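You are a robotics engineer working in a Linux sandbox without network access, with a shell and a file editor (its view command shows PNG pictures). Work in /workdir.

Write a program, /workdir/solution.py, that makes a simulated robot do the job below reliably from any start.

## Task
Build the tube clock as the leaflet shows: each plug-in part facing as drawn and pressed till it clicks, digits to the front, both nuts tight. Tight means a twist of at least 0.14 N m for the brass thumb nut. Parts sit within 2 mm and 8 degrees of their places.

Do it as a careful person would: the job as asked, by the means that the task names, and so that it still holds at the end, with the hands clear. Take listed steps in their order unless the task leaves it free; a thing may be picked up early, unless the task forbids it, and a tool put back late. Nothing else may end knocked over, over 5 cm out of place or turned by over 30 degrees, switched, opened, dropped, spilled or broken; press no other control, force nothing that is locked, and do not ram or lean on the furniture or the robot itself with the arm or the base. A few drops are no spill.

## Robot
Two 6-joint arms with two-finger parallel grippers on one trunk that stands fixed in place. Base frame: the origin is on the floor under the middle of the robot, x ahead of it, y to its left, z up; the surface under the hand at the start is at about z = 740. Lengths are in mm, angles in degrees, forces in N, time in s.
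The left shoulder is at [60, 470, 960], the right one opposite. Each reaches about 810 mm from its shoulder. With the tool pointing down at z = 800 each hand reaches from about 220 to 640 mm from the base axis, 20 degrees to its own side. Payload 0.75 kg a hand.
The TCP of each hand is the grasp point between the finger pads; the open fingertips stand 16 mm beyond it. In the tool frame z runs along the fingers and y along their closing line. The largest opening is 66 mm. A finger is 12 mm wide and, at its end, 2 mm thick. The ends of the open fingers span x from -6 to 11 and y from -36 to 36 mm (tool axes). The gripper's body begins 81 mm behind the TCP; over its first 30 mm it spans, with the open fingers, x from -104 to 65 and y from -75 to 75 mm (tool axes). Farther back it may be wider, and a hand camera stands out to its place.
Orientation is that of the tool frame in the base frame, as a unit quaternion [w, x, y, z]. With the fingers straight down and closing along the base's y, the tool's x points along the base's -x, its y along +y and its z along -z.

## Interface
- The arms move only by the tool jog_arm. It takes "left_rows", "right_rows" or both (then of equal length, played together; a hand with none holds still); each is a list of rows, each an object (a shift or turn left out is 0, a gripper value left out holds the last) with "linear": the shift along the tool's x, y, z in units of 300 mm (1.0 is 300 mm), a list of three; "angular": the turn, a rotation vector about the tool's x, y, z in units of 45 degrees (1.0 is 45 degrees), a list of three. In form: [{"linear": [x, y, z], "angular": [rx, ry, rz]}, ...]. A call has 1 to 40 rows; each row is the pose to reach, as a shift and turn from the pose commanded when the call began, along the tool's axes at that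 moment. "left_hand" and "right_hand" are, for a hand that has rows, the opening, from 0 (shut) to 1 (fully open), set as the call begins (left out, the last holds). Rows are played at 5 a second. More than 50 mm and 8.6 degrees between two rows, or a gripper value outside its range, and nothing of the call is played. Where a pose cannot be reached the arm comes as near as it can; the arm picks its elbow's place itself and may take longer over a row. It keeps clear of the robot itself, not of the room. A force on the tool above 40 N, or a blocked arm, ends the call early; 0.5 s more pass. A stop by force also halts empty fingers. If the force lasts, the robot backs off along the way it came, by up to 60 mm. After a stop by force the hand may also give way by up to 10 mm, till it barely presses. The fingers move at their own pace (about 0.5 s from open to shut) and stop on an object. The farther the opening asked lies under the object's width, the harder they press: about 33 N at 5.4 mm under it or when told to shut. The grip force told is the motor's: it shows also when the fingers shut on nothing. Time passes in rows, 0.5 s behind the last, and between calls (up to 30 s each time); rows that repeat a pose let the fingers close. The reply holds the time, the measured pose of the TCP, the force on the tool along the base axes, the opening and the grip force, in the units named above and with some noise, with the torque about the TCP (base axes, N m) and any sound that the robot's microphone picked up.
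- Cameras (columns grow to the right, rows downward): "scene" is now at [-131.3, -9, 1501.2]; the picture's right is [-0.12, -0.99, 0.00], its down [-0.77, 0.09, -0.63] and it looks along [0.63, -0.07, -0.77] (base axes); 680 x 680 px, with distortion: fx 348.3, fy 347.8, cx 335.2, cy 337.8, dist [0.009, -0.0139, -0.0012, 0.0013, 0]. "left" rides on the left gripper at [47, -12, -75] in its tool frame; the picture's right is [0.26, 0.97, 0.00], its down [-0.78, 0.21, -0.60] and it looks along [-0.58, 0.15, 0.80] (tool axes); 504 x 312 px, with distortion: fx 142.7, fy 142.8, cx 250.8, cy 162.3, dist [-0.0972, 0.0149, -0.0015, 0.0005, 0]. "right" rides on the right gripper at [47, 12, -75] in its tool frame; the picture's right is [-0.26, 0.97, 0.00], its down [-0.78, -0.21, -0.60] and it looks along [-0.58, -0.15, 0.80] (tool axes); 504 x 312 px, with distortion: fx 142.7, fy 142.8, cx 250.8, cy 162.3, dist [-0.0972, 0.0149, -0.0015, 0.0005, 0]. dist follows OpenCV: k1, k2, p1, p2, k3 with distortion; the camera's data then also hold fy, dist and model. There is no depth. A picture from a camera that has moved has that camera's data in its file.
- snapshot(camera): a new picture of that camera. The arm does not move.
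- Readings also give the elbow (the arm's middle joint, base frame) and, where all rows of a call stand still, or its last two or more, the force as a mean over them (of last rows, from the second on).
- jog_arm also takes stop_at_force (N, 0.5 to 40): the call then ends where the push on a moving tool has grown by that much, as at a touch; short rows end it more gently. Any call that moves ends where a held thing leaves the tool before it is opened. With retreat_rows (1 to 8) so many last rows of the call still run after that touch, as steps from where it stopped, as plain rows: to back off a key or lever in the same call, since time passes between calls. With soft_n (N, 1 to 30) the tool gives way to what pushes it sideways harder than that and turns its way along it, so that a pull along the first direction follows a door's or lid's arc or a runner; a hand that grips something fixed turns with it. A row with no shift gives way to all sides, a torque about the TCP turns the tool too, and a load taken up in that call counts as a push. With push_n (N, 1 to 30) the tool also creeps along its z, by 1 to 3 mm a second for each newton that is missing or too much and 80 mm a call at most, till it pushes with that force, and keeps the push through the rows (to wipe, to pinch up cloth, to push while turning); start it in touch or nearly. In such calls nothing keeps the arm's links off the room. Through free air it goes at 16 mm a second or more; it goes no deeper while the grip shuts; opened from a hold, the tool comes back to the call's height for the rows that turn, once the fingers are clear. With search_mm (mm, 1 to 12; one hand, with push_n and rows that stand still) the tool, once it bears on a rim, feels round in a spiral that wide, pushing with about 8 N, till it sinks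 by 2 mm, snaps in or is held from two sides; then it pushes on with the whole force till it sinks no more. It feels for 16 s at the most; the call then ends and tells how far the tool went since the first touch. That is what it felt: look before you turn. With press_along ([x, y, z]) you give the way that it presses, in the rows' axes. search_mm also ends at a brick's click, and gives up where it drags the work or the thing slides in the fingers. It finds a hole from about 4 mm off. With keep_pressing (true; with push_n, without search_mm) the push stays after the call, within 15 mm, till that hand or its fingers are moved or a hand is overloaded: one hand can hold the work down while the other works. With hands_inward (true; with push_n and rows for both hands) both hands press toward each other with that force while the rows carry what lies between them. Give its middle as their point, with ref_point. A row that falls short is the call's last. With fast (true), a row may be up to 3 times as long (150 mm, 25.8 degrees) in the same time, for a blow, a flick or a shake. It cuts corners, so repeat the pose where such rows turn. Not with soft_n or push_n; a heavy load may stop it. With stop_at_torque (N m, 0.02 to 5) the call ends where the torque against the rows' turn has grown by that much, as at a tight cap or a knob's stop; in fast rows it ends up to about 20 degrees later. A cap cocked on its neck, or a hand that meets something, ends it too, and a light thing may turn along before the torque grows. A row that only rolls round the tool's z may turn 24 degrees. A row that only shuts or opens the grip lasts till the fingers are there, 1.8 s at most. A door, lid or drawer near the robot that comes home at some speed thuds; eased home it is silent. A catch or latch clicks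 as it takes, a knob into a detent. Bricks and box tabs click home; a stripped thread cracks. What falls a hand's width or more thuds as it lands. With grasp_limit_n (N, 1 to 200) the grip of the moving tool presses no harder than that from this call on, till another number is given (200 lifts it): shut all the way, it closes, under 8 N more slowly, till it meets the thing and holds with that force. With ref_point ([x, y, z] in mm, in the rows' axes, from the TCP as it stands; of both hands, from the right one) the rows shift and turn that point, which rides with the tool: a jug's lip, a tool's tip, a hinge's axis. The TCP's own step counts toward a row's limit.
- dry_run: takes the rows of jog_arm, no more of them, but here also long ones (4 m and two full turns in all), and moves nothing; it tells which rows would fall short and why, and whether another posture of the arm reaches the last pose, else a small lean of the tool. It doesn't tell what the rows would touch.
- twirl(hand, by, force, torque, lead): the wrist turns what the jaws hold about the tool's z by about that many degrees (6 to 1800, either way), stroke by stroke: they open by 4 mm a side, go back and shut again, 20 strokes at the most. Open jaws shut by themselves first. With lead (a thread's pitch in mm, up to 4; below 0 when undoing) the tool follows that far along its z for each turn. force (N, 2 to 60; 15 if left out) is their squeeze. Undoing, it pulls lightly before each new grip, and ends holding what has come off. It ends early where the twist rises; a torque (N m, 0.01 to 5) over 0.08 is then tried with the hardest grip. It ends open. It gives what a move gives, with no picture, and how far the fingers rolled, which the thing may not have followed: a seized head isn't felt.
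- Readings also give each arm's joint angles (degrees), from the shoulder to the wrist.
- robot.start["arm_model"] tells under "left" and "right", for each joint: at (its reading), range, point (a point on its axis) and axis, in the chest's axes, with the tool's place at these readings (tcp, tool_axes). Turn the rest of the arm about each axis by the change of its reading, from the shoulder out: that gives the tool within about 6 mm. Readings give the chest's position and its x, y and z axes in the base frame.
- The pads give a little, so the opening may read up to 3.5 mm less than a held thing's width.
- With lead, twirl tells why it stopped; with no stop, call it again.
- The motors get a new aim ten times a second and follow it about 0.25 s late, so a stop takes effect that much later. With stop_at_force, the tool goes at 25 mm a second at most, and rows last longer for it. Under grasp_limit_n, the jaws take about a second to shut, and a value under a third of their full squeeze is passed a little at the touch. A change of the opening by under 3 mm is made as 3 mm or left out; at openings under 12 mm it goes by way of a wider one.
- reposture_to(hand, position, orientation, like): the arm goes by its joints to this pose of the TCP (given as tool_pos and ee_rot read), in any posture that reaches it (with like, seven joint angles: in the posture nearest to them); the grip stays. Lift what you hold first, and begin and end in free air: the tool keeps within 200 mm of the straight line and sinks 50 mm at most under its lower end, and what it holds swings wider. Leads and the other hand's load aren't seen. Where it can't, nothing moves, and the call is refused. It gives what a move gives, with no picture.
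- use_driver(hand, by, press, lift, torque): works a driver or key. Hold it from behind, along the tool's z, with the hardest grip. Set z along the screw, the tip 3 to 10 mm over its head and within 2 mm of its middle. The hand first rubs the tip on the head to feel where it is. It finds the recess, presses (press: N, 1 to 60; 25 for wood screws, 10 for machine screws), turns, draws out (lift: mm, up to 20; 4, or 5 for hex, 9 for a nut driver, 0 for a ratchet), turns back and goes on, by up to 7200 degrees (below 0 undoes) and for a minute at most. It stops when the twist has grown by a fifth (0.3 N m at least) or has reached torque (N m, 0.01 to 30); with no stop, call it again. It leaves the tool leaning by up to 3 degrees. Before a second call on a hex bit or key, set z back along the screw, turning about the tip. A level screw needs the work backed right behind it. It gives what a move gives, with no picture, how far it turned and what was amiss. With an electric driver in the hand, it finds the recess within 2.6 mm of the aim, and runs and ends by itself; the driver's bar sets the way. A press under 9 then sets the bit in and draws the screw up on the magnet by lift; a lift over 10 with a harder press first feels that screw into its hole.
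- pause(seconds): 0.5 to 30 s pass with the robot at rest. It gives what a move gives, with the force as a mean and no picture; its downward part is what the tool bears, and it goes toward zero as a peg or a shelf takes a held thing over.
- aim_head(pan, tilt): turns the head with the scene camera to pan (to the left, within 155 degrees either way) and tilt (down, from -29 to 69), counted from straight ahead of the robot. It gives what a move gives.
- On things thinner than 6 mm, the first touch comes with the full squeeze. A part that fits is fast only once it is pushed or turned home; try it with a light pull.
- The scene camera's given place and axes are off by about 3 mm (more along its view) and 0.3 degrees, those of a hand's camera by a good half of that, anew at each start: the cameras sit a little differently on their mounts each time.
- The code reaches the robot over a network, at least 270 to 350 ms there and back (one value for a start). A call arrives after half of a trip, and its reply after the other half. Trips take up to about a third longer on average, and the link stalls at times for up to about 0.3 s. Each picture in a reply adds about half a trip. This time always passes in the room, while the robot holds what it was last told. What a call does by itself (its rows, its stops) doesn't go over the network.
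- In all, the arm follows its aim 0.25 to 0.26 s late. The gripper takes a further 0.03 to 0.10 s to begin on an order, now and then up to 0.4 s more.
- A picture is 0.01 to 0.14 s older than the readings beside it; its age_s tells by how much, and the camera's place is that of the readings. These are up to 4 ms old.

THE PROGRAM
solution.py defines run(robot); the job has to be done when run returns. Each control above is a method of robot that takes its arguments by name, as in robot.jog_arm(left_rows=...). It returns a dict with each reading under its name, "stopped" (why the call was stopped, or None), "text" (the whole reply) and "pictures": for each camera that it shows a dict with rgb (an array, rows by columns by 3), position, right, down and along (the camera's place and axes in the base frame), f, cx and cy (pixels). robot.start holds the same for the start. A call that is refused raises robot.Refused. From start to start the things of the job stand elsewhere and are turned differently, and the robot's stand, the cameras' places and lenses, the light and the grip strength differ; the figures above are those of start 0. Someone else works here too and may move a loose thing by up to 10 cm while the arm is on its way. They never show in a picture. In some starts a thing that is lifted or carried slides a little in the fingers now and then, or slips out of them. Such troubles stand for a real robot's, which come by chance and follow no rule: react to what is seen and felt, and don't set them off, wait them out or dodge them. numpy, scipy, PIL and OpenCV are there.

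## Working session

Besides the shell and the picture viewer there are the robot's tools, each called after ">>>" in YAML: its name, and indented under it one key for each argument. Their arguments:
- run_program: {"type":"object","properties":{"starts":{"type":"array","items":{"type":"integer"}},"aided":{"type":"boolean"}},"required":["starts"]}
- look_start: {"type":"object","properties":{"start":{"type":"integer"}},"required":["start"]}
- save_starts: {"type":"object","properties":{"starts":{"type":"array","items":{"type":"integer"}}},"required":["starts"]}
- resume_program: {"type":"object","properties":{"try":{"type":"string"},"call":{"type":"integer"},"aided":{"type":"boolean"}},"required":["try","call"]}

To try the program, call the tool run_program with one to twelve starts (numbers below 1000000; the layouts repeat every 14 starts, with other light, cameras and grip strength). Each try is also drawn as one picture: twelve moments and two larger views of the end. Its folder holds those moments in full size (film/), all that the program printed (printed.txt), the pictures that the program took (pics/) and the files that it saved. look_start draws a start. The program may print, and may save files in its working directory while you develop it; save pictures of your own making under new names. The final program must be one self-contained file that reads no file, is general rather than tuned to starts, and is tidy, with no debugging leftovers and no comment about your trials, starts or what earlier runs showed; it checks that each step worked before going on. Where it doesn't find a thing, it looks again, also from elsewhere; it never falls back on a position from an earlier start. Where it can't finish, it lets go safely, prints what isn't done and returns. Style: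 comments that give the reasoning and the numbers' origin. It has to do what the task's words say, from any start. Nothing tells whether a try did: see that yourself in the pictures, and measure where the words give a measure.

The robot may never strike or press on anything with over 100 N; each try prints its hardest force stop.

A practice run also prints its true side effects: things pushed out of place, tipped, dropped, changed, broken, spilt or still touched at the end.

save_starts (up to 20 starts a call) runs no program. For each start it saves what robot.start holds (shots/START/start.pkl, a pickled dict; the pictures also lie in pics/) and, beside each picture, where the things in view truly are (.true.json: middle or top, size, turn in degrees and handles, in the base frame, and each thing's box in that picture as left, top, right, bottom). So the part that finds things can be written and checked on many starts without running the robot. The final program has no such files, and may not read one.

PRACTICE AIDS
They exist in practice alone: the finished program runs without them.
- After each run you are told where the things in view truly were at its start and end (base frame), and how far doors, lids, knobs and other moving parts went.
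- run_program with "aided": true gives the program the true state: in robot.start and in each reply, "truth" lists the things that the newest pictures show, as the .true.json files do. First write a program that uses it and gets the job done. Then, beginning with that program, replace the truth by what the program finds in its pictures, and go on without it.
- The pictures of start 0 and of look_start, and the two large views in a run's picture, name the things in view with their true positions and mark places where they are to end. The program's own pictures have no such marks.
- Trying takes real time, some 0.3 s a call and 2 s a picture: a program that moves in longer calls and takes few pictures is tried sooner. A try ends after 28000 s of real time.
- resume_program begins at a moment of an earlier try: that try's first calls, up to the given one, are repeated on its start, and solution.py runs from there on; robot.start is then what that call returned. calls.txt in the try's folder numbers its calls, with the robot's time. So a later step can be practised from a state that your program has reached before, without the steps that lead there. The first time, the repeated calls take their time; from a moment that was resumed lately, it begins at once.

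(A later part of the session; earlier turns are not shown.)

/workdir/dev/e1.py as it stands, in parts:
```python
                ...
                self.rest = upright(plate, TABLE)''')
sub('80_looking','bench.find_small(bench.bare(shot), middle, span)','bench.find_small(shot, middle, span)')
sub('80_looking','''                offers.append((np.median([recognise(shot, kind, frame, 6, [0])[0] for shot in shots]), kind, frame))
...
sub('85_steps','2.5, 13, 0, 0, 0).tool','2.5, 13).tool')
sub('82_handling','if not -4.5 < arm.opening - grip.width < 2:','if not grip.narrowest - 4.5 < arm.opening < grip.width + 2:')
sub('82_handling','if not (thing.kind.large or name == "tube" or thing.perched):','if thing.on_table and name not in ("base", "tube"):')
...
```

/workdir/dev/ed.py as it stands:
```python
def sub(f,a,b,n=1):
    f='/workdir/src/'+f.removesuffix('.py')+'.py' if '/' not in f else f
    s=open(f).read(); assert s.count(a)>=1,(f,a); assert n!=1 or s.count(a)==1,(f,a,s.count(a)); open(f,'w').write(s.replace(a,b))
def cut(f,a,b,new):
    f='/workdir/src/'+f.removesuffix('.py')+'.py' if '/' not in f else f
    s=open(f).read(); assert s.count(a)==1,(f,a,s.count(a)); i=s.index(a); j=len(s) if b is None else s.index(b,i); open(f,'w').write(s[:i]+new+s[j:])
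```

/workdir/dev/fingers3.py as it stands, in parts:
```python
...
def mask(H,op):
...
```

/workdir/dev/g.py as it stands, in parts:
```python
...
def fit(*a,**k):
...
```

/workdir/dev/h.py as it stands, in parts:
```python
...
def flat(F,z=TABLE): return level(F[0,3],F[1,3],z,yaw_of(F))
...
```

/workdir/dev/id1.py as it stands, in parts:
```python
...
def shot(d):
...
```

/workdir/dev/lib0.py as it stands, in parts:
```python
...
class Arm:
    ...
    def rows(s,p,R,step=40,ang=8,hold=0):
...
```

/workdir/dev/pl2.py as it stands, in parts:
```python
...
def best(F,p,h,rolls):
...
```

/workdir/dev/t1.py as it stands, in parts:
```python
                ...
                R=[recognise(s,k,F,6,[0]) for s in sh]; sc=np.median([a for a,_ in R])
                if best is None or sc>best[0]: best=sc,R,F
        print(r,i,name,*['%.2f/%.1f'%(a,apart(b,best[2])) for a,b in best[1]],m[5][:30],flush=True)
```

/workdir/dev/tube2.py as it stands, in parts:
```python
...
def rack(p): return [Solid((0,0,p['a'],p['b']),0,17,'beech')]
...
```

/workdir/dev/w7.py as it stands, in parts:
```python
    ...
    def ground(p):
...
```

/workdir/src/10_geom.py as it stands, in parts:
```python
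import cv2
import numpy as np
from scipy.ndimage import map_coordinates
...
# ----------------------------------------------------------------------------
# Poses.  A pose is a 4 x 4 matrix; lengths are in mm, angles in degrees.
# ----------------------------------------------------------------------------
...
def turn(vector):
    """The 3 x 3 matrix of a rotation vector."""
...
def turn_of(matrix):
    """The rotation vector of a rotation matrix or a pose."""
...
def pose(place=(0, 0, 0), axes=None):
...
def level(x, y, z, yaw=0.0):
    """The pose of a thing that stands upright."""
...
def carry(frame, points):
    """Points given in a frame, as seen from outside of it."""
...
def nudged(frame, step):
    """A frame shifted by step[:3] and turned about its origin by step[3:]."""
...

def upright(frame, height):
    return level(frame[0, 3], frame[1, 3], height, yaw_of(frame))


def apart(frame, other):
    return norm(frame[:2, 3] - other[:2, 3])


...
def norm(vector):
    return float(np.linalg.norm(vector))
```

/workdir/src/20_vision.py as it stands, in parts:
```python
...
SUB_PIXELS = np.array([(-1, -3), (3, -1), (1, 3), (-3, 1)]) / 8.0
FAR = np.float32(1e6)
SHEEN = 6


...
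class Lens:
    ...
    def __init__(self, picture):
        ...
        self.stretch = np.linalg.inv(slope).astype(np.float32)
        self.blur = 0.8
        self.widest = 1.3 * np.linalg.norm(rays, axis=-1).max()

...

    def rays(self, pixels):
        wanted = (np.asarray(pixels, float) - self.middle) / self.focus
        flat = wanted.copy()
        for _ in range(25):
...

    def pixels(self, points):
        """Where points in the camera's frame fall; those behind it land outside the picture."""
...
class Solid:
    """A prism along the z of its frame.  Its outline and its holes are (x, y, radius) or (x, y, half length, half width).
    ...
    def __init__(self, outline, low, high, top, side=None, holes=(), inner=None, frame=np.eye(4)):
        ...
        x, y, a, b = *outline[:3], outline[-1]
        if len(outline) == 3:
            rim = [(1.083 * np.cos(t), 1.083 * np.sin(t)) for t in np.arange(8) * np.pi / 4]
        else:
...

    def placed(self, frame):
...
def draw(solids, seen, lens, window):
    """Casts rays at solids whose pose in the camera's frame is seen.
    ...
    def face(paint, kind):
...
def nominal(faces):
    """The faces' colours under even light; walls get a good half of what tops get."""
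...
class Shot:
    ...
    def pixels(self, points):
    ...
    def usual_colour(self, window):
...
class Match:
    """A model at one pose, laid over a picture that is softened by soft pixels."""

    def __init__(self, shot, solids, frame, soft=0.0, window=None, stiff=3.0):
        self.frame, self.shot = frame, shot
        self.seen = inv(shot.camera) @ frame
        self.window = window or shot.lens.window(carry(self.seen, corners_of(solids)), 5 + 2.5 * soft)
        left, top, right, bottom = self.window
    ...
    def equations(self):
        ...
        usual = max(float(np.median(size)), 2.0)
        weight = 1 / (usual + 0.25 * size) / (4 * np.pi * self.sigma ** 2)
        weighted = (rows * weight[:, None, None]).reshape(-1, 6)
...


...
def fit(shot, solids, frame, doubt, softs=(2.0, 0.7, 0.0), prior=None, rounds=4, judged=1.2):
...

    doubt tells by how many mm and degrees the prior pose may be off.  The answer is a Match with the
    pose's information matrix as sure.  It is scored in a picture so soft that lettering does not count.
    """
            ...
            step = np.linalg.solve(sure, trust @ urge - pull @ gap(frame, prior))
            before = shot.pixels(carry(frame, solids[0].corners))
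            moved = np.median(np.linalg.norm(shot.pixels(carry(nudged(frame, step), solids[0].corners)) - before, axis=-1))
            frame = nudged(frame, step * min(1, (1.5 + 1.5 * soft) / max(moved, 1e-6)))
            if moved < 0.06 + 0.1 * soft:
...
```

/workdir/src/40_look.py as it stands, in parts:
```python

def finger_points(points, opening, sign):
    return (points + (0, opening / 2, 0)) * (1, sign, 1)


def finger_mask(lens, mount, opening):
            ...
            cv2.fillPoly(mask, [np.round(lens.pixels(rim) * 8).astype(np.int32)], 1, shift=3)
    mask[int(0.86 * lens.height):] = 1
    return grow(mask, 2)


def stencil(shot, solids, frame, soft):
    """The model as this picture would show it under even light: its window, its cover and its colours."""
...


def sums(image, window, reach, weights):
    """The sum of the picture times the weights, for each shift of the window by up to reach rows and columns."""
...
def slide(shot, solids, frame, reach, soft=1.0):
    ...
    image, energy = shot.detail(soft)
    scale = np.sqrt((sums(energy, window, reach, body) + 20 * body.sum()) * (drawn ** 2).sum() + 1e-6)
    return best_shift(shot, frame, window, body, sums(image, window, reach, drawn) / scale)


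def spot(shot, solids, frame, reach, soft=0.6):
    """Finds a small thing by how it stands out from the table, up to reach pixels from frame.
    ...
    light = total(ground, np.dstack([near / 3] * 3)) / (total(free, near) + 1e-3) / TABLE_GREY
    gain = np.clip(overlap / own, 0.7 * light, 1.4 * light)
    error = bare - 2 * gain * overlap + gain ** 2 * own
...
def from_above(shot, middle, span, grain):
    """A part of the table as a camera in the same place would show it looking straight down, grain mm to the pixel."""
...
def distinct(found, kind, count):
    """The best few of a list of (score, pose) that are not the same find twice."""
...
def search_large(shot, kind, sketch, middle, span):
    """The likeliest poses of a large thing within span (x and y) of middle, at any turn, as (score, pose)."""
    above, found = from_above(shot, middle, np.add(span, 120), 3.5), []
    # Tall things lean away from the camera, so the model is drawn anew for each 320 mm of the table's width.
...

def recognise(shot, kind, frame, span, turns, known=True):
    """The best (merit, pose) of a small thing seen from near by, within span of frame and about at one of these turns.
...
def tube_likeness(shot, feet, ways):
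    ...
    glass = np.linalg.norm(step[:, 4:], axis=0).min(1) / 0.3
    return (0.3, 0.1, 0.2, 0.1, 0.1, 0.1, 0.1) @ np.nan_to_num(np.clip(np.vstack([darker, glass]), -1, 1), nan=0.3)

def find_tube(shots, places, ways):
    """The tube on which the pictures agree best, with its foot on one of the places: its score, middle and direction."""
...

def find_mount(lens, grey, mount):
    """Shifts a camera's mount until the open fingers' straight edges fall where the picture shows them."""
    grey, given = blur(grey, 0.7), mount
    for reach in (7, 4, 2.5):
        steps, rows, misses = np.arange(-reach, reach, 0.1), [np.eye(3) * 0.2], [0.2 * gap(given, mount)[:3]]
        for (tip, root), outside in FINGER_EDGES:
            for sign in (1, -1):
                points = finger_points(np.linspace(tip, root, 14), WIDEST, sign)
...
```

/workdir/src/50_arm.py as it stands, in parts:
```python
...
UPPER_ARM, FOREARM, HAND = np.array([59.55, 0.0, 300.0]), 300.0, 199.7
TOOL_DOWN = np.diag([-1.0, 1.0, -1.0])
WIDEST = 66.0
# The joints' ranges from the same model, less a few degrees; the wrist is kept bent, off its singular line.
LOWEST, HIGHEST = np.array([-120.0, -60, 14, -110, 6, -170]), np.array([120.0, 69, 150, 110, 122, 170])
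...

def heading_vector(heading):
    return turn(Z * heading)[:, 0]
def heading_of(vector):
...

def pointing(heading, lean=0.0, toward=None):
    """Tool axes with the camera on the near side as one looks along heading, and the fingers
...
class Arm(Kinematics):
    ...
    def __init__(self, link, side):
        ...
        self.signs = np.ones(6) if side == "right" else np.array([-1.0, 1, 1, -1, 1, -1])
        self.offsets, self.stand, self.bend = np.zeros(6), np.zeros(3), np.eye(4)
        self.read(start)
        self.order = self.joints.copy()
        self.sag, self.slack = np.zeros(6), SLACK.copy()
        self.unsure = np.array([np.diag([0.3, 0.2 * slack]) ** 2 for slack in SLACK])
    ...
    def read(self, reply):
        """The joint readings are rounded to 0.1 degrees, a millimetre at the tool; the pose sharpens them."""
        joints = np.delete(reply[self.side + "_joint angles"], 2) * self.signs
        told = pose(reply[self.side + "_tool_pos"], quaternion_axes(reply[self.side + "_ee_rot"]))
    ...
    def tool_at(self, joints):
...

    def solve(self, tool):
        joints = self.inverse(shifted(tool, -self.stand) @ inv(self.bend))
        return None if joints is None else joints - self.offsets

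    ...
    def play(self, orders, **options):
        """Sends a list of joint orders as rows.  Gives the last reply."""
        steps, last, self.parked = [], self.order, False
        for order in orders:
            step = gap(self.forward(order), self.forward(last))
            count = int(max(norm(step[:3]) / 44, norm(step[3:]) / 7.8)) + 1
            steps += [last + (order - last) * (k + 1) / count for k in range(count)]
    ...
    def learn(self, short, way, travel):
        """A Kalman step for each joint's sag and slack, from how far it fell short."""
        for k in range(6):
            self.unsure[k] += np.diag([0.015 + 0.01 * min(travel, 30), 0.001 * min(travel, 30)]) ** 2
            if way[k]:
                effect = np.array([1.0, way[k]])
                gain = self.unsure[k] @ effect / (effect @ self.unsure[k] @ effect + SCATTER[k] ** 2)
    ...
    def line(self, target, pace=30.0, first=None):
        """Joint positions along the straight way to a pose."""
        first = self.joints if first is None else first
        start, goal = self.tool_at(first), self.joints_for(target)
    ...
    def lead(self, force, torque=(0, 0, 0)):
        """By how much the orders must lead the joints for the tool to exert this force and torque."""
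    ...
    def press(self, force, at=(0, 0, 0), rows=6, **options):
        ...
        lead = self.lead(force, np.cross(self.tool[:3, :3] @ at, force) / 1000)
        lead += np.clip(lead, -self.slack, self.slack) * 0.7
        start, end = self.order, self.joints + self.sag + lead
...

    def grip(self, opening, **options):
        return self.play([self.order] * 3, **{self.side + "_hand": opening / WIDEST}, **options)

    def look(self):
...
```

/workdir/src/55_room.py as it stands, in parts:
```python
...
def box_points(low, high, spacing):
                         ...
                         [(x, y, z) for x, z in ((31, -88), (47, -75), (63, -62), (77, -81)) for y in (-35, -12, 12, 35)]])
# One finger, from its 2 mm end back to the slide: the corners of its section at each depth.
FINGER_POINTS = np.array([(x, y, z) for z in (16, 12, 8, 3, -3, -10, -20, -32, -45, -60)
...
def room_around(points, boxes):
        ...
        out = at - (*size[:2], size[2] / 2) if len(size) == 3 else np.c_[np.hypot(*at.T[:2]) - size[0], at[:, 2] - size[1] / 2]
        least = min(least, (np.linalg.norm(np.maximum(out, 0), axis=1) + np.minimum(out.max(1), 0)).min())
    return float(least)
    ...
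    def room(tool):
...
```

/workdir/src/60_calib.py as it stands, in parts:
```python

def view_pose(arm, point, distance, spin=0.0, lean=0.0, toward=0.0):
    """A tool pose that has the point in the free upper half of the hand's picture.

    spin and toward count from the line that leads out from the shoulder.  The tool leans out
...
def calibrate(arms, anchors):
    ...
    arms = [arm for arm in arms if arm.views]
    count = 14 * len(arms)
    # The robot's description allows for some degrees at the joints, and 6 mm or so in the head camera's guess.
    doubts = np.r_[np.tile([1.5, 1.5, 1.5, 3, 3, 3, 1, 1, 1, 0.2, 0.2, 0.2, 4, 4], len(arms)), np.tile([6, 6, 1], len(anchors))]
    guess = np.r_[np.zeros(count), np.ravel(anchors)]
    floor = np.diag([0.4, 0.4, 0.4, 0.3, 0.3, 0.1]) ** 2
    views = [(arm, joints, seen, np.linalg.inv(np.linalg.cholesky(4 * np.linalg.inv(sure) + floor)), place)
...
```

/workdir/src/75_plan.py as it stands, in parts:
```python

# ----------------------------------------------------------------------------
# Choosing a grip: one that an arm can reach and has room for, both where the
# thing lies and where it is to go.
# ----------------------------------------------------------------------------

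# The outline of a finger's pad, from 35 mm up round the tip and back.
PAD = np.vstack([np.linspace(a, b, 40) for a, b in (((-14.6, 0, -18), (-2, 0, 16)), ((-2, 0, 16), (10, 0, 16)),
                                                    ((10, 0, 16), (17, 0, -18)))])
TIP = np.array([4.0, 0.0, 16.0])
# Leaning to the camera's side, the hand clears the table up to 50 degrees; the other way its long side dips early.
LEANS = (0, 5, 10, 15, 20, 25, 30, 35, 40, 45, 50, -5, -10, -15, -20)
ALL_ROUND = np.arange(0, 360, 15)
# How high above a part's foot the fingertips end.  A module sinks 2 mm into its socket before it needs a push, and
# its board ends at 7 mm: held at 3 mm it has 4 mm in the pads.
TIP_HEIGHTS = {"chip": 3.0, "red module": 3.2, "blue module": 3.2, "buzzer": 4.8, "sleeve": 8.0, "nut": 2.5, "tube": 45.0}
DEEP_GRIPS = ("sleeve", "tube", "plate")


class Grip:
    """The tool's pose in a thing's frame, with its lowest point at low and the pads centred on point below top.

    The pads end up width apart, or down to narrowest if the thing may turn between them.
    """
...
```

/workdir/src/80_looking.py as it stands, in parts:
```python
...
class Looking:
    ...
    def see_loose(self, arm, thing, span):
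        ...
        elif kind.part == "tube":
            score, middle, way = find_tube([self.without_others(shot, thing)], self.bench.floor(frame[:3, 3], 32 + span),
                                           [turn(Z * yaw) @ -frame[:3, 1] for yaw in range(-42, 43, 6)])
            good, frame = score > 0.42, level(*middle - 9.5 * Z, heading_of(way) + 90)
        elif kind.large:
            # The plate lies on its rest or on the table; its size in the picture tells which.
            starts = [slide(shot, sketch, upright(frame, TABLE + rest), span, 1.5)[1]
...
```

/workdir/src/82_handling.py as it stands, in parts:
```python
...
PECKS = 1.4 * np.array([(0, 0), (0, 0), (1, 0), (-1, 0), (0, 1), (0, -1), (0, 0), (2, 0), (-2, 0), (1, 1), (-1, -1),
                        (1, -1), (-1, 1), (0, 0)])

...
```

```bash
cd /workdir/dev; python - <<'E'
from ed import *
cut('80_looking','''            score, middle, way = find_tube([self.without_others''','''        elif kind.large:
            # The plate lies''','''            ways = [turn(Z * yaw) @ -frame[:3, 1] for yaw in range(-42, 43, 6)]
            score, middle, way = find_tube([self.without_others(shot, thing)], self.bench.floor(frame[:3, 3], 32 + span), ways)
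            # Seen along its length from here, a lying tube is 10 mm in doubt; only a plain move counts.
            good, found = score > 0.42, level(*middle - 9.5 * Z, heading_of(way) + 90)
            frame = found if apart(found, frame) > 14 else frame
''')
sub('82_handling','(1, -1), (-1, 1), (0, 0)])','(1, -1), (-1, 1), (0, 2), (0, -2), (0, 0)])')
E
cp -r ../src ../src_old_063; cd ../src; awk 'length>120{print FILENAME":"FNR":"$0}' *.py
```

```text
20_vision.py:72:    """A prism along the z of its frame.  Its outline and its holes are (x, y, radius) or (x, y, half length, half width).
20_vision.py:136:        dx, dy, dz = (flat[part][..., 0] * x + flat[part][..., 1] * y + z for x, y, z in back[:3, :3].astype(np.float32))
20_vision.py:363:            moved = np.median(np.linalg.norm(shot.pixels(carry(nudged(frame, step), solids[0].corners)) - before, axis=-1))
30_things.py:34:              Solid((0, 0, 108.6, 33.65), 13.8, 14.4, "walnut", "walnut rim"), Solid((0, 0, 105, 30.8), 14.4, BOARD, "board")]
30_things.py:76:ANY_TUBE = [Solid((0, 0, 8.9), 0, 19.1, "black"), Solid((0, 0, 7.5), 19.1, 25, "smoke"), Solid((0, 0, 5.5), 25, 55, "legs")]
30_things.py:114:    Kind("rack", FULL_RACK, (68, 46, 17), 10, 180), Kind("plate", PLATE, (108, 29, 3), 6, rest=12.0, sketch=RESTING_PLATE),
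40_look.py:146:    return distinct([spot(shot, kind.solids, level(*place, yaw), 10 * shot.lens.focus[0] / norm(place - shot.camera[:3, 3]))
40_look.py:151:    """How well a small thing fits, on the mean with free colours and with its own; 0 where it is far too bright or dark."""
40_look.py:175:    matches = [fit(shot, kind.solids, start, (4, 4, *ON_TABLE, 0.01 if kind.round else 10), (2, 1, 0)) for start in starts]
40_look.py:191:    colours = np.stack([map_coordinates(layer, at.T[::-1], order=1, cval=np.nan).T for layer in picture.T.swapaxes(1, 2)])
40_look.py:200:    """The tube on which the pictures agree best, with its foot on one of the places: its score, middle and direction."""
40_look.py:242:    at = shot.pixels(carry(frame, [np.c_[x, y, (top + 5) / 2 + up] for up in (-0.5, 0, 0.5, 1)])).transpose(2, 0, 1)[::-1]
50_arm.py:54:        for angle, axis, link in zip(joints, (Z, Y, Y, Z, Y, Z), (0 * Z, UPPER_ARM, FOREARM * Z, 0 * Z, 0 * Z, HAND * Z)):
50_arm.py:153:            rows = [{"linear": (move[:3, 3] / 300).tolist(), "angular": (turn_of(move) / 45).tolist()} for move in moves]
55_room.py:15:BODY_POINTS = np.vstack([box_points((-104, -75, -111), (65, 75, -81), 20), box_points((-50, -50, -230), (65, 50, -111), 30),
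55_room.py:16:                         [(x, y, z) for x, z in ((31, -88), (47, -75), (63, -62), (77, -81)) for y in (-35, -12, 12, 35)]])
55_room.py:32:        out = at - (*size[:2], size[2] / 2) if len(size) == 3 else np.c_[np.hypot(*at.T[:2]) - size[0], at[:, 2] - size[1] / 2]
55_room.py:66:        least = min(room(arm.tool_at(joints)) for joints in [arm.solve(ends[0])] + arm.line(ends[1], 20, arm.solve(ends[0]))
60_calib.py:27:    doubts = np.r_[np.tile([1.5, 1.5, 1.5, 3, 3, 3, 1, 1, 1, 0.2, 0.2, 0.2, 4, 4], len(arms)), np.tile([6, 6, 1], len(anchors))]
70_bench.py:67:        return RACK + [solid.moved(*(inv(self.rack) @ tube.frame)[:3, 3]) for tube in self.racked() for solid in TUBE_SKETCH]
70_bench.py:73:            boxes += [(self.base, KINDS["base"].size)] + [(self.base @ level(x, RING_Y, 0), (12, RING_TOP)) for x in RINGS]
70_bench.py:166:                found = [] if name == "tube" else [entry for entry in search_small(shot, KINDS[name], places) if entry[0] > 0.4]
70_bench.py:193:        """Notes where a part has gone missing.  The head cannot tell a tube on the rack, so that is sought there first."""
70_bench.py:246:        """Whether a part is still taken to be where it was.  One that is keeps its name, whatever else has turned up."""
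75_plan.py:17:TIP_HEIGHTS = {"chip": 3.0, "red module": 3.2, "blue module": 3.2, "buzzer": 4.8, "sleeve": 8.0, "nut": 2.5, "tube": 45.0}
75_plan.py:63:    return [Grip(heading_vector(heading)[:2] * aside * play, pointing(heading, lean), low, min(size[-1], 62), width, gape,
75_plan.py:88:    return [Grip((0, 0), pointing(heading, lean), TIP_HEIGHTS[kind.name], min(kind.size[-1], 62), 2 * kind.size[-2], gape,
75_plan.py:95:    """A grip that leans along y, to roll a fallen part by leaning back.  The tips stay 2 mm inside the part's far side."""
75_plan.py:141:        ends = [(extra + reach_cost(arm, goal @ grip.tool, 25), goal) for extra, goal in goals if cost + extra < best[0]]
75_plan.py:145:            more += 0.01 * abs(arm.solve(goal @ grip.tool)[5] - spin) + room_cost(goal @ grip.tool, grip.width + 7, boxes, 0.5)
80_looking.py:109:        """A picture of a point from that far, or from as much farther as leaves the hand that room; None beyond reach."""
80_looking.py:127:            match = fit(shot, BASE, slide(shot, BASE, bench.base, 30, 1.5)[1], (10, 10, 10, 5, 5, 5), (3, 1.5, 0.7, 0), rounds=5)
80_looking.py:170:            found = max((slide(shot, model, known @ level(0, 0, 0, yaw), 40, 1.5) for yaw in (0, 7, -7)), key=first_of)[1]
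80_looking.py:205:            score, middle, way = find_tube([self.without_others(shot, thing)], self.bench.floor(frame[:3, 3], 32 + span), ways)
80_looking.py:213:            match = max((fit(shot, kind.solids, start, (4, 4, 2, 0.3, 0.3, spin), (2, 1, 0)) for start in [frame] + starts),
80_looking.py:229:        shots = [self.look_at(arm, thing.frame[:3, 3], 15, 140, *slant) for slant in ((0, 10, 0), (60, 20, 70), (-60, 20, -70))]
80_looking.py:305:                tube.frame = fit(shot, LOOSE_TUBE[:1] + TUBE_SKETCH, tube.frame, (4, 4, *ON_TABLE, 0.01), (3, 1.5, 0)).frame
80_looking.py:307:            rough = max((fit(shot, TUBE, tube.frame @ level(0, 0, 0, yaw), (1, 1, *ON_TABLE, 8), (0.5,), rounds=2, judged=0.5)
80_looking.py:341:        """A picture of a tube along that heading, or nearly, from as near as the other tubes allow; None beyond reach."""
80_looking.py:364:        The pads fix it across them.  By its weight it slides down or swings; after a push it may be anywhere along them.
80_looking.py:376:            starts = [nudged(arm.hold @ pivot, (0, 0, sunk, 0, swing, 0)) for sunk in (0, 4) for swing in (-16, -8, 0, 8, 16)]
80_looking.py:377:            slid = max((fit(shot, solids, start, (1.5, 0.3, 2, 0.5, 5, 0.5), (2, 1, 0)) for start in starts), key=score_of)
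82_handling.py:38:            choice = plan(self.ready(), thing, goals, self.bench.boxes(thing), rough, thing.fumbles + self.bench.misses(thing))
82_handling.py:84:        """Lets the open fingers down round a thing.  The joints are so soft that a finger that lands on it does no harm."""
82_handling.py:102:            if max(abs(frame[2, 3] - tool[2, 3]) for frame in (before, arm.tool)) < (2.5 if name in DEEP_GRIPS else 1.2):
82_handling.py:216:        goals = [(cost, level(*place, yaw)) for cost, place in sorted(places, key=first_of)[:12] for yaw in ALL_ROUND[::2]]
82_handling.py:220:            goals = [(cost + min(30, *(reach_cost(arm, goal @ tool) + room_cost(goal @ tool, 40, boxes) for arm in self.ready())), goal)
85_steps.py:43:                100 if thing in hemmed_in or thing.racked or thing.kind.large else 12 for thing in self.in_the_way(place))
85_steps.py:75:                                      for seat in bench.wanted(name) for yaw in (ALL_ROUND if thing.kind.round else [0])])
85_steps.py:204:        if apart(arm.tool, bench.base @ thing.frame @ grip) > 20 or arm.tool[2, 3] > (bench.base @ thing.frame @ grip)[2, 3] + 10:
85_steps.py:275:        """A tube that has turned a little in the fingers still clicks home; it is twisted to the front and pressed again.
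```

```bash
cd /workdir/dev; python - <<'E'
from ed import *
# ---- 10
sub('10_geom','import cv2\n','''"""Builds the tube clock as its leaflet shows.

The order is the leaflet's: chip, red module, blue module, buzzer, two sleeves, cover plate, two nuts, six tubes.

The parts have about half a millimetre of play, while the arms' readings are some millimetres and degrees off.  So:

* The head camera finds the things by laying their models over its picture.
* Each arm is calibrated on the clock's base, which is then set where both arms reach all of it.
* Before a part goes in, the hand's camera measures it and the base in one picture, so that the arm's errors cancel.
* The part is let down lightly, a little aside each time, till it sinks in, and is pressed till the click is heard.
* A nut is run down by strokes of the wrist, and tightened to a torque stop while the other hand holds the clock.

Each step is checked by sight, feel or sound.  One that fails raises Trouble: then the hands are cleared, the bench is
surveyed anew, a fallen part is stood up again, and the work goes on with what is left.

Lengths are in mm, angles in degrees, forces in N and torques in N m.
"""

import cv2
''')
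sub('10_geom','# Poses.  A pose is a 4 x 4 matrix; lengths are in mm, angles in degrees.','# Poses.  A pose, or frame, is a 4 x 4 matrix; a step is a shift followed by a\n# rotation vector, six numbers in all.')
sub('10_geom','def upright(frame, height):\n','def upright(frame, height):\n    """The same place and yaw, without the tilt and at that height."""\n')
sub('10_geom','def apart(frame, other):\n','def apart(frame, other):\n    """The distance between two poses as seen from above."""\n')
sub('10_geom','''    return float(np.linalg.norm(vector))
''','''    return float(np.linalg.norm(vector))


def heading_vector(heading):
    return turn(Z * heading)[:, 0]


def heading_of(vector):
    return float(np.degrees(np.arctan2(vector[1], vector[0])))
''')
cut('50_arm','def heading_vector','def pointing','')
# ---- 20
sub('20_vision','''FAR = np.float32(1e6)
SHEEN = 6
''','''# The depth of a ray that meets nothing.
FAR = np.float32(1e6)
# Sheen and shadow are taken to change over six times the width of an edge, too slowly to pass for one.
SHEEN = 6
''')
sub('20_vision','''        self.blur = 0.8
''','''        # An edge's softness in pixels; find_blur measures it for the hands' cameras.
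        self.blur = 0.8
        # The distortion polynomial folds back far outside the picture, so points are kept within this radius.
''')
sub('20_vision','''    def rays(self, pixels):
''','''    def rays(self, pixels):
        """The pixels' rays at depth 1, by undoing the distortion step by step."""
''')
sub('20_vision','''    """A prism along the z of its frame.  Its outline and its holes are (x, y, radius) or (x, y, half length, half width).

    top, side and inner name its paints; faces with the same name share one colour.''','''    """A prism along the z of its frame, from low to high.

    Its outline and its holes are (x, y, radius) or (x, y, half length, half width).  top, side and inner name its
    paints; faces with the same name share one colour.''')
sub('20_vision','''        if len(outline) == 3:
            rim =''','''        # Its corners only serve to bound it in a picture; those of an octagon round a circle lie 1.083 radii out.
        if len(outline) == 3:
            rim =''')
sub('20_vision','''        dx, dy, dz = (flat[part][..., 0] * x + flat[part][..., 1] * y + z for x, y, z in back[:3, :3].astype(np.float32))
''','''        dx, dy, dz = (flat[part][..., 0] * x + flat[part][..., 1] * y + z
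                      for x, y, z in back[:3, :3].astype(np.float32))
''')
sub('20_vision','''    """A model at one pose, laid over a picture that is softened by soft pixels."""
''','''    """A model at one pose, laid over a picture that is softened by soft pixels.

    shown is the share of the model that nothing hides.  score is 1 where drawing and picture agree in every edge;
    a right pose gets 0.7 to 0.95, and a wrong one seldom over 0.5.
    """
''')
sub('20_vision','''        weight = 1 / (usual''','''        # The blur spreads each error over 4 pi sigma^2 pixels, which together count as one measurement.
        weight = 1 / (usual''')
cut('20_vision','''            before = shot.pixels(carry(frame, solids[0].corners))''','''            frame = nudged(frame, step * min''','''            before, after = (shot.pixels(carry(at, solids[0].corners)) for at in (frame, nudged(frame, step)))
            moved = np.median(np.linalg.norm(after - before, axis=-1))
            # The slopes hold for about an edge's width, so no step goes farther.
''')
sub('20_vision','''    doubt tells by how many mm and degrees the prior pose may be off.  The answer is a Match with the
    pose's information matrix as sure.  It is scored in a picture so soft that lettering does not count.''','''    doubt tells by how many mm and degrees the prior pose may be off.  The picture is softened by each of softs in
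    turn, as a soft edge is caught from farther off.  The answer is a Match with the pose's information matrix as
    sure.  It is scored in a picture so soft that lettering does not count.''')
E
cat > ../src/30_things.py <<'E'


# ----------------------------------------------------------------------------
# The kit.  Its sizes and colours are as the hands' cameras show them from near
# by.  Each model has its origin under the middle of the thing's foot, and lies
# as the leaflet draws it on a base whose digits face along -y.
# ----------------------------------------------------------------------------

# Colours (RGB) under a light in which the table has TABLE_GREY on the mean.
PAINTS = {
    "walnut": (105, 72, 55), "walnut rim": (105, 72, 55), "beech": (215, 180, 130), "bore": (120, 90, 55),
    "board": (58, 82, 62), "pads": (85, 100, 62), "ring": (235, 230, 220), "ring wall": (150, 160, 150),
    "lead": (220, 215, 205), "black": (38, 38, 40), "grey": (60, 60, 62), "white": (235, 235, 235),
    "red": (165, 55, 45), "blue": (50, 80, 165), "navy": (30, 35, 80), "yellow": (235, 200, 50),
    "silver": (205, 205, 205), "brass": (185, 145, 50), "gold": (205, 165, 70), "copper": (190, 105, 55),
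    "legs": (110, 110, 110), "print": (90, 90, 90), "hole": (15, 15, 15), "shade": (45, 38, 28),
    "glass": (150, 125, 95), "smoke": (125, 120, 125), "mica": (200, 190, 175), "disc": (130, 125, 115),
    "stripe": (230, 220, 200), "screen": (50, 48, 52),
}
TABLE_GREY = 145.0

# The table's height, from the robot's description.
TABLE = 740.0
# How far a thing that stands on the table may be from its height and from upright (mm and degrees).
ON_TABLE = (0.5, 0.1, 0.1)

# The base: the heights of its board, sockets, rings and studs, and where they are on it.
BOARD, SOCKET_RIM, RING_TOP, STUD_TOP = 16.7, 20.2, 24.0, 52.2
RING_Y, ROW_Y, STUD_X, STUD_Y = -14.0, 17.05, 98.0, 4.0
RINGS = (-74.0, -48.0, -13.0, 13.0, 48.0, 74.0)
BLOCK = [Solid((0, 0, 109.5, 34.55), 1.9, 13.8, "walnut rim", "walnut"),
         Solid((0, 0, 108.6, 33.65), 13.8, 14.4, "walnut", "walnut rim"),
         Solid((0, 0, 105, 30.8), 14.4, BOARD, "board")]
RING = [Solid((0, 0, 11.95), RING_TOP - 0.3, RING_TOP, "ring", holes=[(0, 0, 10.1)]),
        Solid((0, 0, 11.95), BOARD, RING_TOP - 0.3, "ring", "ring wall", [(0, 0, 10.1)], "ring"),
        Solid((0, 0, 10.2), BOARD, 22.5, "lead", "ring wall", [(0, 0, 8.5)]),
        Solid((0, 0, 5.8), BOARD, BOARD + 0.1, "pads", holes=[(0, 0, 4.2)])]
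SOCKETS = [Solid((x, ROW_Y, *np.add(inside, 1.6)), BOARD, SOCKET_RIM, paint, holes=[(x, ROW_Y, *inside)])
           for x, inside, paint in ((-55, (18.65, 8.45), "black"), (-2, (15.7, 9.65), "red"),
                                    (40, (10.7, 9.65), "blue"), (70, (6.75,), "black"))]
# The marks in the sockets show which way round the chip and the two modules go.
MARKS = [Solid(mark, BOARD, BOARD + 0.1, paint) for mark, paint in (
    ((-69, ROW_Y, 2.8), "white"), ((-8.9, ROW_Y, 6.2, 6.2), "yellow"), ((37.6, ROW_Y, 6.2), "silver"))]
STUDS = [Solid((side * STUD_X, STUD_Y, 2.1), low, high, paint)
         for side in (1, -1) for low, high, paint in ((BOARD, 43, "brass"), (43, STUD_TOP, "gold"))]
BASE = BLOCK + [solid.moved(x, RING_Y, 0) for x in RINGS for solid in RING] + SOCKETS + MARKS + STUDS
# A sketch has only what shows from afar, and is quicker to draw.
BASE_SKETCH = BLOCK + [RING[0].moved(x, RING_Y, 0) for x in RINGS] + MARKS

CHIP = [Solid((0, 0, 18, 6.7), 1.7, 7.9, "black"), Solid((0, 0, 18, 7.85), 0.2, 5.2, "legs", holes=[(0, 0, 30, 6.65)]),
        Solid((-14.8, 0, 2.55), 7.9, 8, "white"), Solid((3.15, 0, 11.9, 2.3), 7.9, 8, "print")]
RED = [Solid((0, 0, 15, 9), 0, 5, "black"), Solid((0, 0, 15, 9), 5, 6.9, "red"),
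       Solid((-7.25, 0, 6.3, 6.45), 6.9, 14.6, "yellow"), Solid((8.1, 0, 4.4), 6.9, 15.7, "navy"),
       Solid((8.1, 0, 3.85), 15.7, 15.8, "silver")]
BLUE = [Solid((0, 0, 10, 9), 0, 5.2, "black"), Solid((0, 0, 10, 9), 5.2, 7, "blue"),
        Solid((-2.55, 0, 6.3), 7, 10.9, "silver"), Solid((7.4, 0, 1.85, 4.8), 7, 9.3, "grey")]
BUZZER = [Solid((0, 0, 6), 0, 11.9, "black"), Solid((0, 0, 5.5), 11.9, 12, "white")]
SLEEVE = [Solid((0, 0, 7), 0, 19, "grey", "black", [(0, 0, 3.1)], "hole"), Solid((0, 0, 3.2), 0, 3, "hole")]
NUT = [Solid((0, 0, 10.4), 3.5, 12.3, "brass"), Solid((0, 0, 7), 0.1, 3.5, "brass"),
       Solid((0, 0, 2.6), 12.3, 12.4, "hole"), Solid((0, 0, 3.3), 0, 0.1, "hole")]
PLATE = [Solid((0, 0, 108, 29), 0, 2.8, "gold", holes=[(x, RING_Y, 10.5) for x in RINGS]
               + [(side * STUD_X, STUD_Y, 2.55) for side in (1, -1)])]
# On its rest the plate's holes are dark with its shadow, but for the outer ones, which show the rest's bars.
RESTING_PLATE = PLATE + [Solid((0, 0, 104, 26), -1, -0.1, "shade")] + [
    Solid((side * 74, RING_Y, 6, 12), -1, 0, "beech") for side in (1, -1)]

# A tube is drawn without its clear glass, and without the lower 11 mm that the rack hides.  The stripe on its foot
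# and the digit's two loops before the screen mark its front.
TUBE = [Solid((0, 0, 8.9), 11, 19.1, "glass", "black"), Solid((0, -8.9, 1.35, 0.2), 11, 18.7, "stripe"),
        Solid((0, 0, 7.7), 23.5, 24.1, "disc"), Solid((0, 2.4, 6.35, 0.4), 25.7, 53.4, "screen"),
        Solid((0, 33.8, 5.05), 1.5, 2.3, "copper", holes=[(0, 33.8, 4.55)], frame=pose(axes=turn(X * 90))),
        Solid((0, 44.5, 4.0), 1.5, 2.3, "copper", holes=[(0, 44.5, 3.5)], frame=pose(axes=turn(X * 90))),
        Solid((0, 0, 7.6), 54.2, 54.8, "mica")]
LOOSE_TUBE = [Solid((0, 0, 8.9), 0, 11, "black")] + TUBE
GLASS = Solid((0, 0, 9.5), 20, 66, "glass")
# These two are the same all round, for a tube that may be turned any way: one standing and one on its side.
TUBE_SKETCH = [TUBE[0], Solid((0, 0, 5), 24, 54, "screen"), TUBE[-1]]
ROLLED_TUBE = [Solid((0, 0, 8.9), 0, 19.1, "black"), Solid((0, 0, 7.5), 19.1, 25, "smoke"),
               Solid((0, 0, 5.5), 25, 55, "legs")]

HOLES = [(x, y) for y in (-26, 26) for x in (-46, 0, 46)]
RACK_FLOOR, RACK_TOP = 5.0, 16.0
RACK = [Solid((0, 0, 68, 46), RACK_FLOOR, RACK_TOP, "beech", holes=[(x, y, 9.5) for x, y in HOLES], inner="bore"),
        Solid((0, 0, 68, 46), 0, RACK_FLOOR, "bore", "beech")]
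FULL_RACK = RACK + [solid.moved(x, y, RACK_FLOOR) for x, y in HOLES for solid in TUBE_SKETCH]


class Kind:
    """A kind of thing.  size is (half length, half width, height) or (radius, height).

    It looks the same after a turn by period and lies rest above the table.  It is sought at turns step apart, which
    is as much as moves its corners by about 5 mm, or 10 mm for a large thing.  A fallen kind names the part that it is.
    """

    def __init__(self, name, solids, size, step=360, period=360, rest=0.0, sketch=None, part=None):
        self.name, self.solids, self.size, self.rest = name, solids, size, rest
        self.part, self.fallen = part or name, part is not None
        self.turns, self.sketch = np.arange(0, period, step), sketch or solids
        self.large, self.round = size[0] > 30, step == 360
        # The points of its foot that must meet their places, and the model of what shows of it in a hand or rack.
        self.feet = np.array([(side * STUD_X, STUD_Y, 0) for side in (1, -1)] if self.large else [(0, 0, 0)])
        self.visible = TUBE if name == "tube" else solids
        # The merit that a close view of it has at the least; a nut's shiny rim fits its model less well.
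        self.merit = 0.35 if name == "fallen nut" else 0.55

    def toppled(self, roll, spin=0):
        """The part rolled over about x, as a kind of its own.  On its side, its top points along -y."""
        axes = turn(X * roll) @ turn(Z * spin)
        length, width, height = np.abs(axes) @ (self.size[0], self.size[-2], self.size[-1] / 2)
        solids = [solid.placed(pose(Z * height, axes) @ pose(-Z * self.size[-1] / 2)) for solid in self.solids]
        if roll == 180:
            return Kind("upturned " + self.name, solids, self.size, 360 / len(self.turns), part=self.name)
        return Kind("fallen " + self.name, solids, (length, width, 2 * height), 20, part=self.name)


KINDS = {kind.name: kind for kind in (
    Kind("base", BASE, (110, 35, 17), 6, sketch=BASE_SKETCH), Kind("rack", FULL_RACK, (68, 46, 17), 10, 180),
    Kind("plate", PLATE, (108, 29, 3), 6, rest=12.0, sketch=RESTING_PLATE),
    Kind("chip", CHIP, (18, 8, 8), 18), Kind("red module", RED, (15, 9, 16), 20),
    Kind("blue module", BLUE, (10, 9, 11), 30), Kind("buzzer", BUZZER, (6, 12)), Kind("sleeve", SLEEVE, (7, 19)),
    Kind("nut", NUT, (10.5, 13)), Kind("tube", LOOSE_TUBE, (9.5, 67), 15))}
# The ways in which each small part can come to rest.  A sleeve is the same at both ends.
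LIES = {name: [KINDS[name]] + [KINDS[name].toppled(*lie) for lie in lies] for name, lies in (
    ("chip", [(180,), (90, 0), (90, 180)]), ("red module", [(180,), (90, 0), (90, 180), (90, 90), (90, 270)]),
    ("blue module", [(180,), (90, 0), (90, 180), (90, 90), (90, 270)]), ("buzzer", [(180,), (90,)]),
    ("sleeve", [(90,)]), ("nut", [(180,), (90,)]))}
LYING_TUBE = Kind("tube", ROLLED_TUBE, KINDS["tube"].size).toppled(90)
LIES["tube"] = [KINDS["tube"], LYING_TUBE]

# Heights above the table by touch, which differ a little from what shows: of a seated part's foot, of the sockets'
# rims and of the studs' tops; of the plate's two faces; of a nut that is down and of one where its thread begins.
SEATED, RIM, STUD = 18.0, 21.0, 49.0
PLATE_SEAT, PLATE_TOP, NUT_SEAT, NUT_LOOSE = 36.5, 39.5, 39.6, 44.3
# The leaflet's steps in their order: what goes on, and its places on the base.
STEPS = [("chip", [(-55, ROW_Y, SEATED)]), ("red module", [(-2, ROW_Y, SEATED)]),
         ("blue module", [(40, ROW_Y, SEATED)]), ("buzzer", [(70, ROW_Y, SEATED)]),
         ("sleeve", [(side * STUD_X, STUD_Y, SEATED) for side in (-1, 1)]), ("plate", [(0, -0.4, PLATE_SEAT)]),
         ("nut", [(side * STUD_X, STUD_Y, NUT_SEAT) for side in (-1, 1)]),
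         ("tube", [(x, RING_Y, SEATED) for x in RINGS])]
PLUGS = [name for name, _ in STEPS[:4]]
E
python - <<'E'
import sys; sys.path.insert(0,'/workdir/dev')
from ed import *
s=open('/workdir/src/40_look.py').read()
i=s.index('def finger_points'); j=s.index('def stencil'); k=s.index('def find_mount')
fing=s[i:j]; mount=s[k:]; mid=s[j:k]
head='''

# ----------------------------------------------------------------------------
# Searching.  A fit needs a start within a few pixels; these find one, by sliding
# a drawing of the model over the picture.
# ----------------------------------------------------------------------------


'''
open('/workdir/src/40_look.py','w').write(head+mid.rstrip()+'\n')
open('/workdir/src/45_fingers.py','w').write('''

# ----------------------------------------------------------------------------
# The fingers, as a hand's own camera sees them.
# ----------------------------------------------------------------------------

# The largest opening, from the robot's description.
WIDEST = 66.0
# The corners of a finger's three convex pieces, and its two straight edges with the side of each on which the
# picture is free.  They are in the tool's frame, with y counted from the pad's face.
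FINGER = [np.array(points, float) for points in (
    [(0, 0, 17), (9, 0.4, 18), (9.1, 2.5, 16), (16.4, 18, -20), (13, 3, -26), (22, 25, -44),
     (20, 5.5, -69), (-25, 35, -55), (-28, 8.5, -71)],
    [(20, 11.5, -33), (24, 8, -42), (22, 9, -56), (14, 33, -33), (26, 33, -44), (22.5, 28, -56),
     (-20, 10, -60), (-18, 34, -71)],
    [(-2, 30, -52), (17, 29, -52), (14, 12, -85), (14, 34, -87), (-30, 12, -85), (-30, 45, -85),
     (-27, 10, -55)])]
FINGER_EDGES = [(np.array([(-3.2, 0.84, 10), (-14.0, 3.78, -20)]), (-1, 0)),
                (np.array([(9.94, 4.24, 12), (13.97, 12.92, -8)]), (0, -1))]


'''+fing+mount)
sub('50_arm','WIDEST = 66.0\n','')
sub('45_fingers','''    mask[int(0.86''','''    # The gripper's body fills the picture's lowest seventh.
    mask[int(0.86''')
sub('45_fingers','''    """Shifts a camera's mount until the open fingers' straight edges fall where the picture shows them."""
''','''    """Shifts a camera's mount until the open fingers' straight edges fall where the picture shows them.

    The given mount is up to 2 mm off, more than the parts' play.  grey is the brightest that each pixel has been, in
    which the black fingers stand out against any ground.
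    """
''')
sub('40_look','''    scale = np.sqrt((sums(energy''','''    # The score is the correlation; the 20 is about the grain's variance, and keeps blank places from scoring.
    scale = np.sqrt((sums(energy''')
sub('40_look','''    gain = np.clip(overlap''','''    # The model may be up to 40 % brighter or darker than the table round it suggests.
    gain = np.clip(overlap''')
cut('40_look','''    return distinct([spot(shot, kind.solids, level(*place''','def recognise','''    found = []
    for place in places:
        reach = 10 * shot.lens.focus[0] / norm(place - shot.camera[:3, 3])
        found += [spot(shot, kind.solids, level(*place, yaw), reach) for yaw in kind.turns]
    return distinct(found, kind, 6)


def merit(match, solids):
    """How well a small thing fits: the mean of its scores with free colours and with its own.

    It is 0 where the thing is mostly hidden, or far too bright or too dark for the light.
    """
    plain = Match(match.shot, solids, match.frame, 1.2, stiff=1e5)
    if min(match.shown, plain.shown) < 0.3:
        return 0.0
    light = match.shot.usual_colour((0, 0, None, match.shot.lens.height * 2 // 3)).mean() / TABLE_GREY
    own = (plain.shares[..., 1:] @ nominal(plain.faces)).mean(-1).sum() / plain.body.sum()
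    # Sheen adds up to 70 grey levels, also to what is black.
    return (match.score + plain.score) / 2 if 0.3 < plain.gain / light < 1.6 + 70 / own else 0.0


''')
sub('40_look','''    matches = [fit(shot, kind.solids, start, (4, 4, *ON_TABLE, 0.01 if kind.round else 10), (2, 1, 0)) for start in starts]
''','''    doubt = (4, 4, *ON_TABLE, 0.01 if kind.round else 10)
    matches = [fit(shot, kind.solids, start, doubt, (2, 1, 0)) for start in starts]
''')
sub('40_look','''    colours = np.stack([map_coordinates(layer, at.T[::-1], order=1, cval=np.nan).T for layer in picture.T.swapaxes(1, 2)])
''','''    colours = np.stack([map_coordinates(picture[..., k], at.T[::-1], order=1, cval=np.nan).T for k in range(3)])
''')
sub('40_look','''    return (0.3, 0.1, 0.2,''','''    # What is hidden counts as much as clutter does.
    return (0.3, 0.1, 0.2,''')
sub('40_look','''    """The tube on which the pictures agree best, with its foot on one of the places: its score, middle and direction."""
''','''    """The score, middle and direction of the tube on which the pictures agree best.

    Its foot is sought on the darkest of the places; the middle of a foot is 9.5 mm up, standing or lying.
    """
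''')
sub('40_look','''    at = shot.pixels(carry(frame, [np.c_[x, y, (top + 5) / 2 + up] for up in (-0.5, 0, 0.5, 1)])).transpose(2, 0, 1)[::-1]
''','''    bands = [np.c_[x, y, (top + 5) / 2 + up] for up in (-0.5, 0, 0.5, 1)]
    at = shot.pixels(carry(frame, bands)).transpose(2, 0, 1)[::-1]
''')
sub('40_look','''    above, found = from_above(''','''    # The head camera has about 3.5 mm to the pixel on the table; 120 mm more hold half of the longest thing.
    above, found = from_above(''')
# ---- 50
sub('50_arm','''        for angle, axis, link in zip(joints, (Z, Y, Y, Z, Y, Z), (0 * Z, UPPER_ARM, FOREARM * Z, 0 * Z, 0 * Z, HAND * Z)):
''','''        links = (0 * Z, UPPER_ARM, FOREARM * Z, 0 * Z, 0 * Z, HAND * Z)
        for angle, axis, link in zip(joints, (Z, Y, Y, Z, Y, Z), links):
''')
sub('50_arm','''            rows = [{"linear": (move[:3, 3] / 300).tolist(), "angular": (turn_of(move) / 45).tolist()} for move in moves]
''','''            rows = [{"linear": (move[:3, 3] / 300).tolist(), "angular": (turn_of(move) / 45).tolist()}
                    for move in moves]
''')
sub('50_arm','''        """Sends a list of joint orders as rows.  Gives the last reply."""
''','''        """Sends a list of joint orders as rows.  Gives the last reply.

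        A call takes 40 rows of up to 50 mm and 8.6 degrees; a tenth of each step is kept in hand.
        """
''')
sub('50_arm','''        self.offsets, self.stand, self.bend = np''','''        # What calibration finds: the joints' zero errors, the shoulder's shift and the fingers' pose on the wrist.
        self.offsets, self.stand, self.bend = np''')
sub('50_arm','''        self.order = self.joints.copy()
        self.sag,''','''        # The joints as last ordered; how far they hang below an order and lag behind it, and the doubt about both.
        self.order = self.joints.copy()
        self.sag,''')
sub('50_arm','''        joints = np.delete(reply''','''        # The third of the seven readings is of a joint that this arm lacks.
        joints = np.delete(reply''')
sub('50_arm','''    def solve(self, tool):
''','''    def solve(self, tool):
        """The joint readings at which the real fingers have this pose, or None."""
''')
sub('50_arm','''        """A Kalman step for each joint's sag and slack, from how far it fell short."""
''','''        """A Kalman step for each joint's sag and slack, from how far it fell short.

        Both change with the posture, so they are the less sure the farther the arm has gone.
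        """
''')
sub('50_arm','''        """Joint positions along the straight way to a pose."""
''','''        """Joint positions along the straight way to a pose, pace mm apart; the wrist turns the way its range allows."""
''')
sub('50_arm','''        lead += np.clip(lead,''','''        # Friction takes the first part of each lead.
        lead += np.clip(lead,''')
sub('50_arm','''    def grip(self, opening, **options):
        return self.play([self.order] * 3, **{self.side + "_hand": opening / WIDEST}, **options)
''','''    def grip(self, opening):
        """The fingers take some 0.6 s, which is three rows."""
        return self.play([self.order] * 3, **{self.side + "_hand": opening / WIDEST})
''')
# ---- 55
cut('55_room','BODY_POINTS =','# One finger','''BODY_POINTS = np.vstack([
    box_points((-104, -75, -111), (65, 75, -81), 20), box_points((-50, -50, -230), (65, 50, -111), 30),
    [(x, y, z) for x, z in ((31, -88), (47, -75), (63, -62), (77, -81)) for y in (-35, -12, 12, 35)]])
''')
cut('55_room','''        out = at - (*size''','''        least = min(least, (np''','''        if len(size) == 3:
            out = at - (*size[:2], size[2] / 2)
        else:
            out = np.c_[np.hypot(*at.T[:2]) - size[0], at[:, 2] - size[1] / 2]
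''')
cut('55_room','''        least = min(room(arm.tool_at''','''        if best is None or''','''        first = arm.solve(ends[0])
        least = min(room(arm.tool_at(joints)) for joints in [first] + arm.line(ends[1], 20, first) if joints is not None)
''')
# ---- 60
sub('60_calib','''

def view_pose''','''

# ----------------------------------------------------------------------------
# Calibration.
# ----------------------------------------------------------------------------


def view_pose''')
cut('60_calib','''    # The robot's description allows''','''    guess =''','''    # The robot's description allows for some degrees at the joints, and 6 mm or so in the head camera's guess.
    doubts = np.r_[np.tile([1.5, 1.5, 1.5, 3, 3, 3, 1, 1, 1, 0.2, 0.2, 0.2, 4, 4], len(arms)),
                   np.tile([6, 6, 1], len(anchors))]
''')
sub('60_calib','''    floor = np.diag''','''    # The joints' play makes each view some tenths of a mm and of a degree less sure than its fit says.
    floor = np.diag''')
sub('60_calib','''    count = 14 * len(arms)
''','''    # Each arm has six offsets, six numbers for its bend and two for its stand.
    count = 14 * len(arms)
''')
E
cd ../src; grep -n "grip(.*,.*=" *.py | grep -v "def \|Grip" | head; awk 'length>120{print FILENAME":"FNR":"$0}' [1-6]*.py
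```

```text
55_room.py:71:        least = min(room(arm.tool_at(joints)) for joints in [first] + arm.line(ends[1], 20, first) if joints is not None)
60_calib.py:27:    doubts = np.r_[np.tile([1.5, 1.5, 1.5, 3, 3, 3, 1, 1, 1, 0.2, 0.2, 0.2, 4, 4], len(arms)), np.tile([6, 6, 1], len(anchors))]Traceback (most recent call last):
  File "<stdin>", line 153, in <module>
  File "/workdir/dev/ed.py", line 3, in sub
    s=open(f).read(); assert s.count(a)>=1,(f,a); assert n!=1 or s.count(a)==1,(f,a,s.count(a)); open(f,'w').write(s.replace(a,b))
                             ^^^^^^^^^^^^^
AssertionError: ('/workdir/src/60_calib.py', '\n\ndef view_pose')
```

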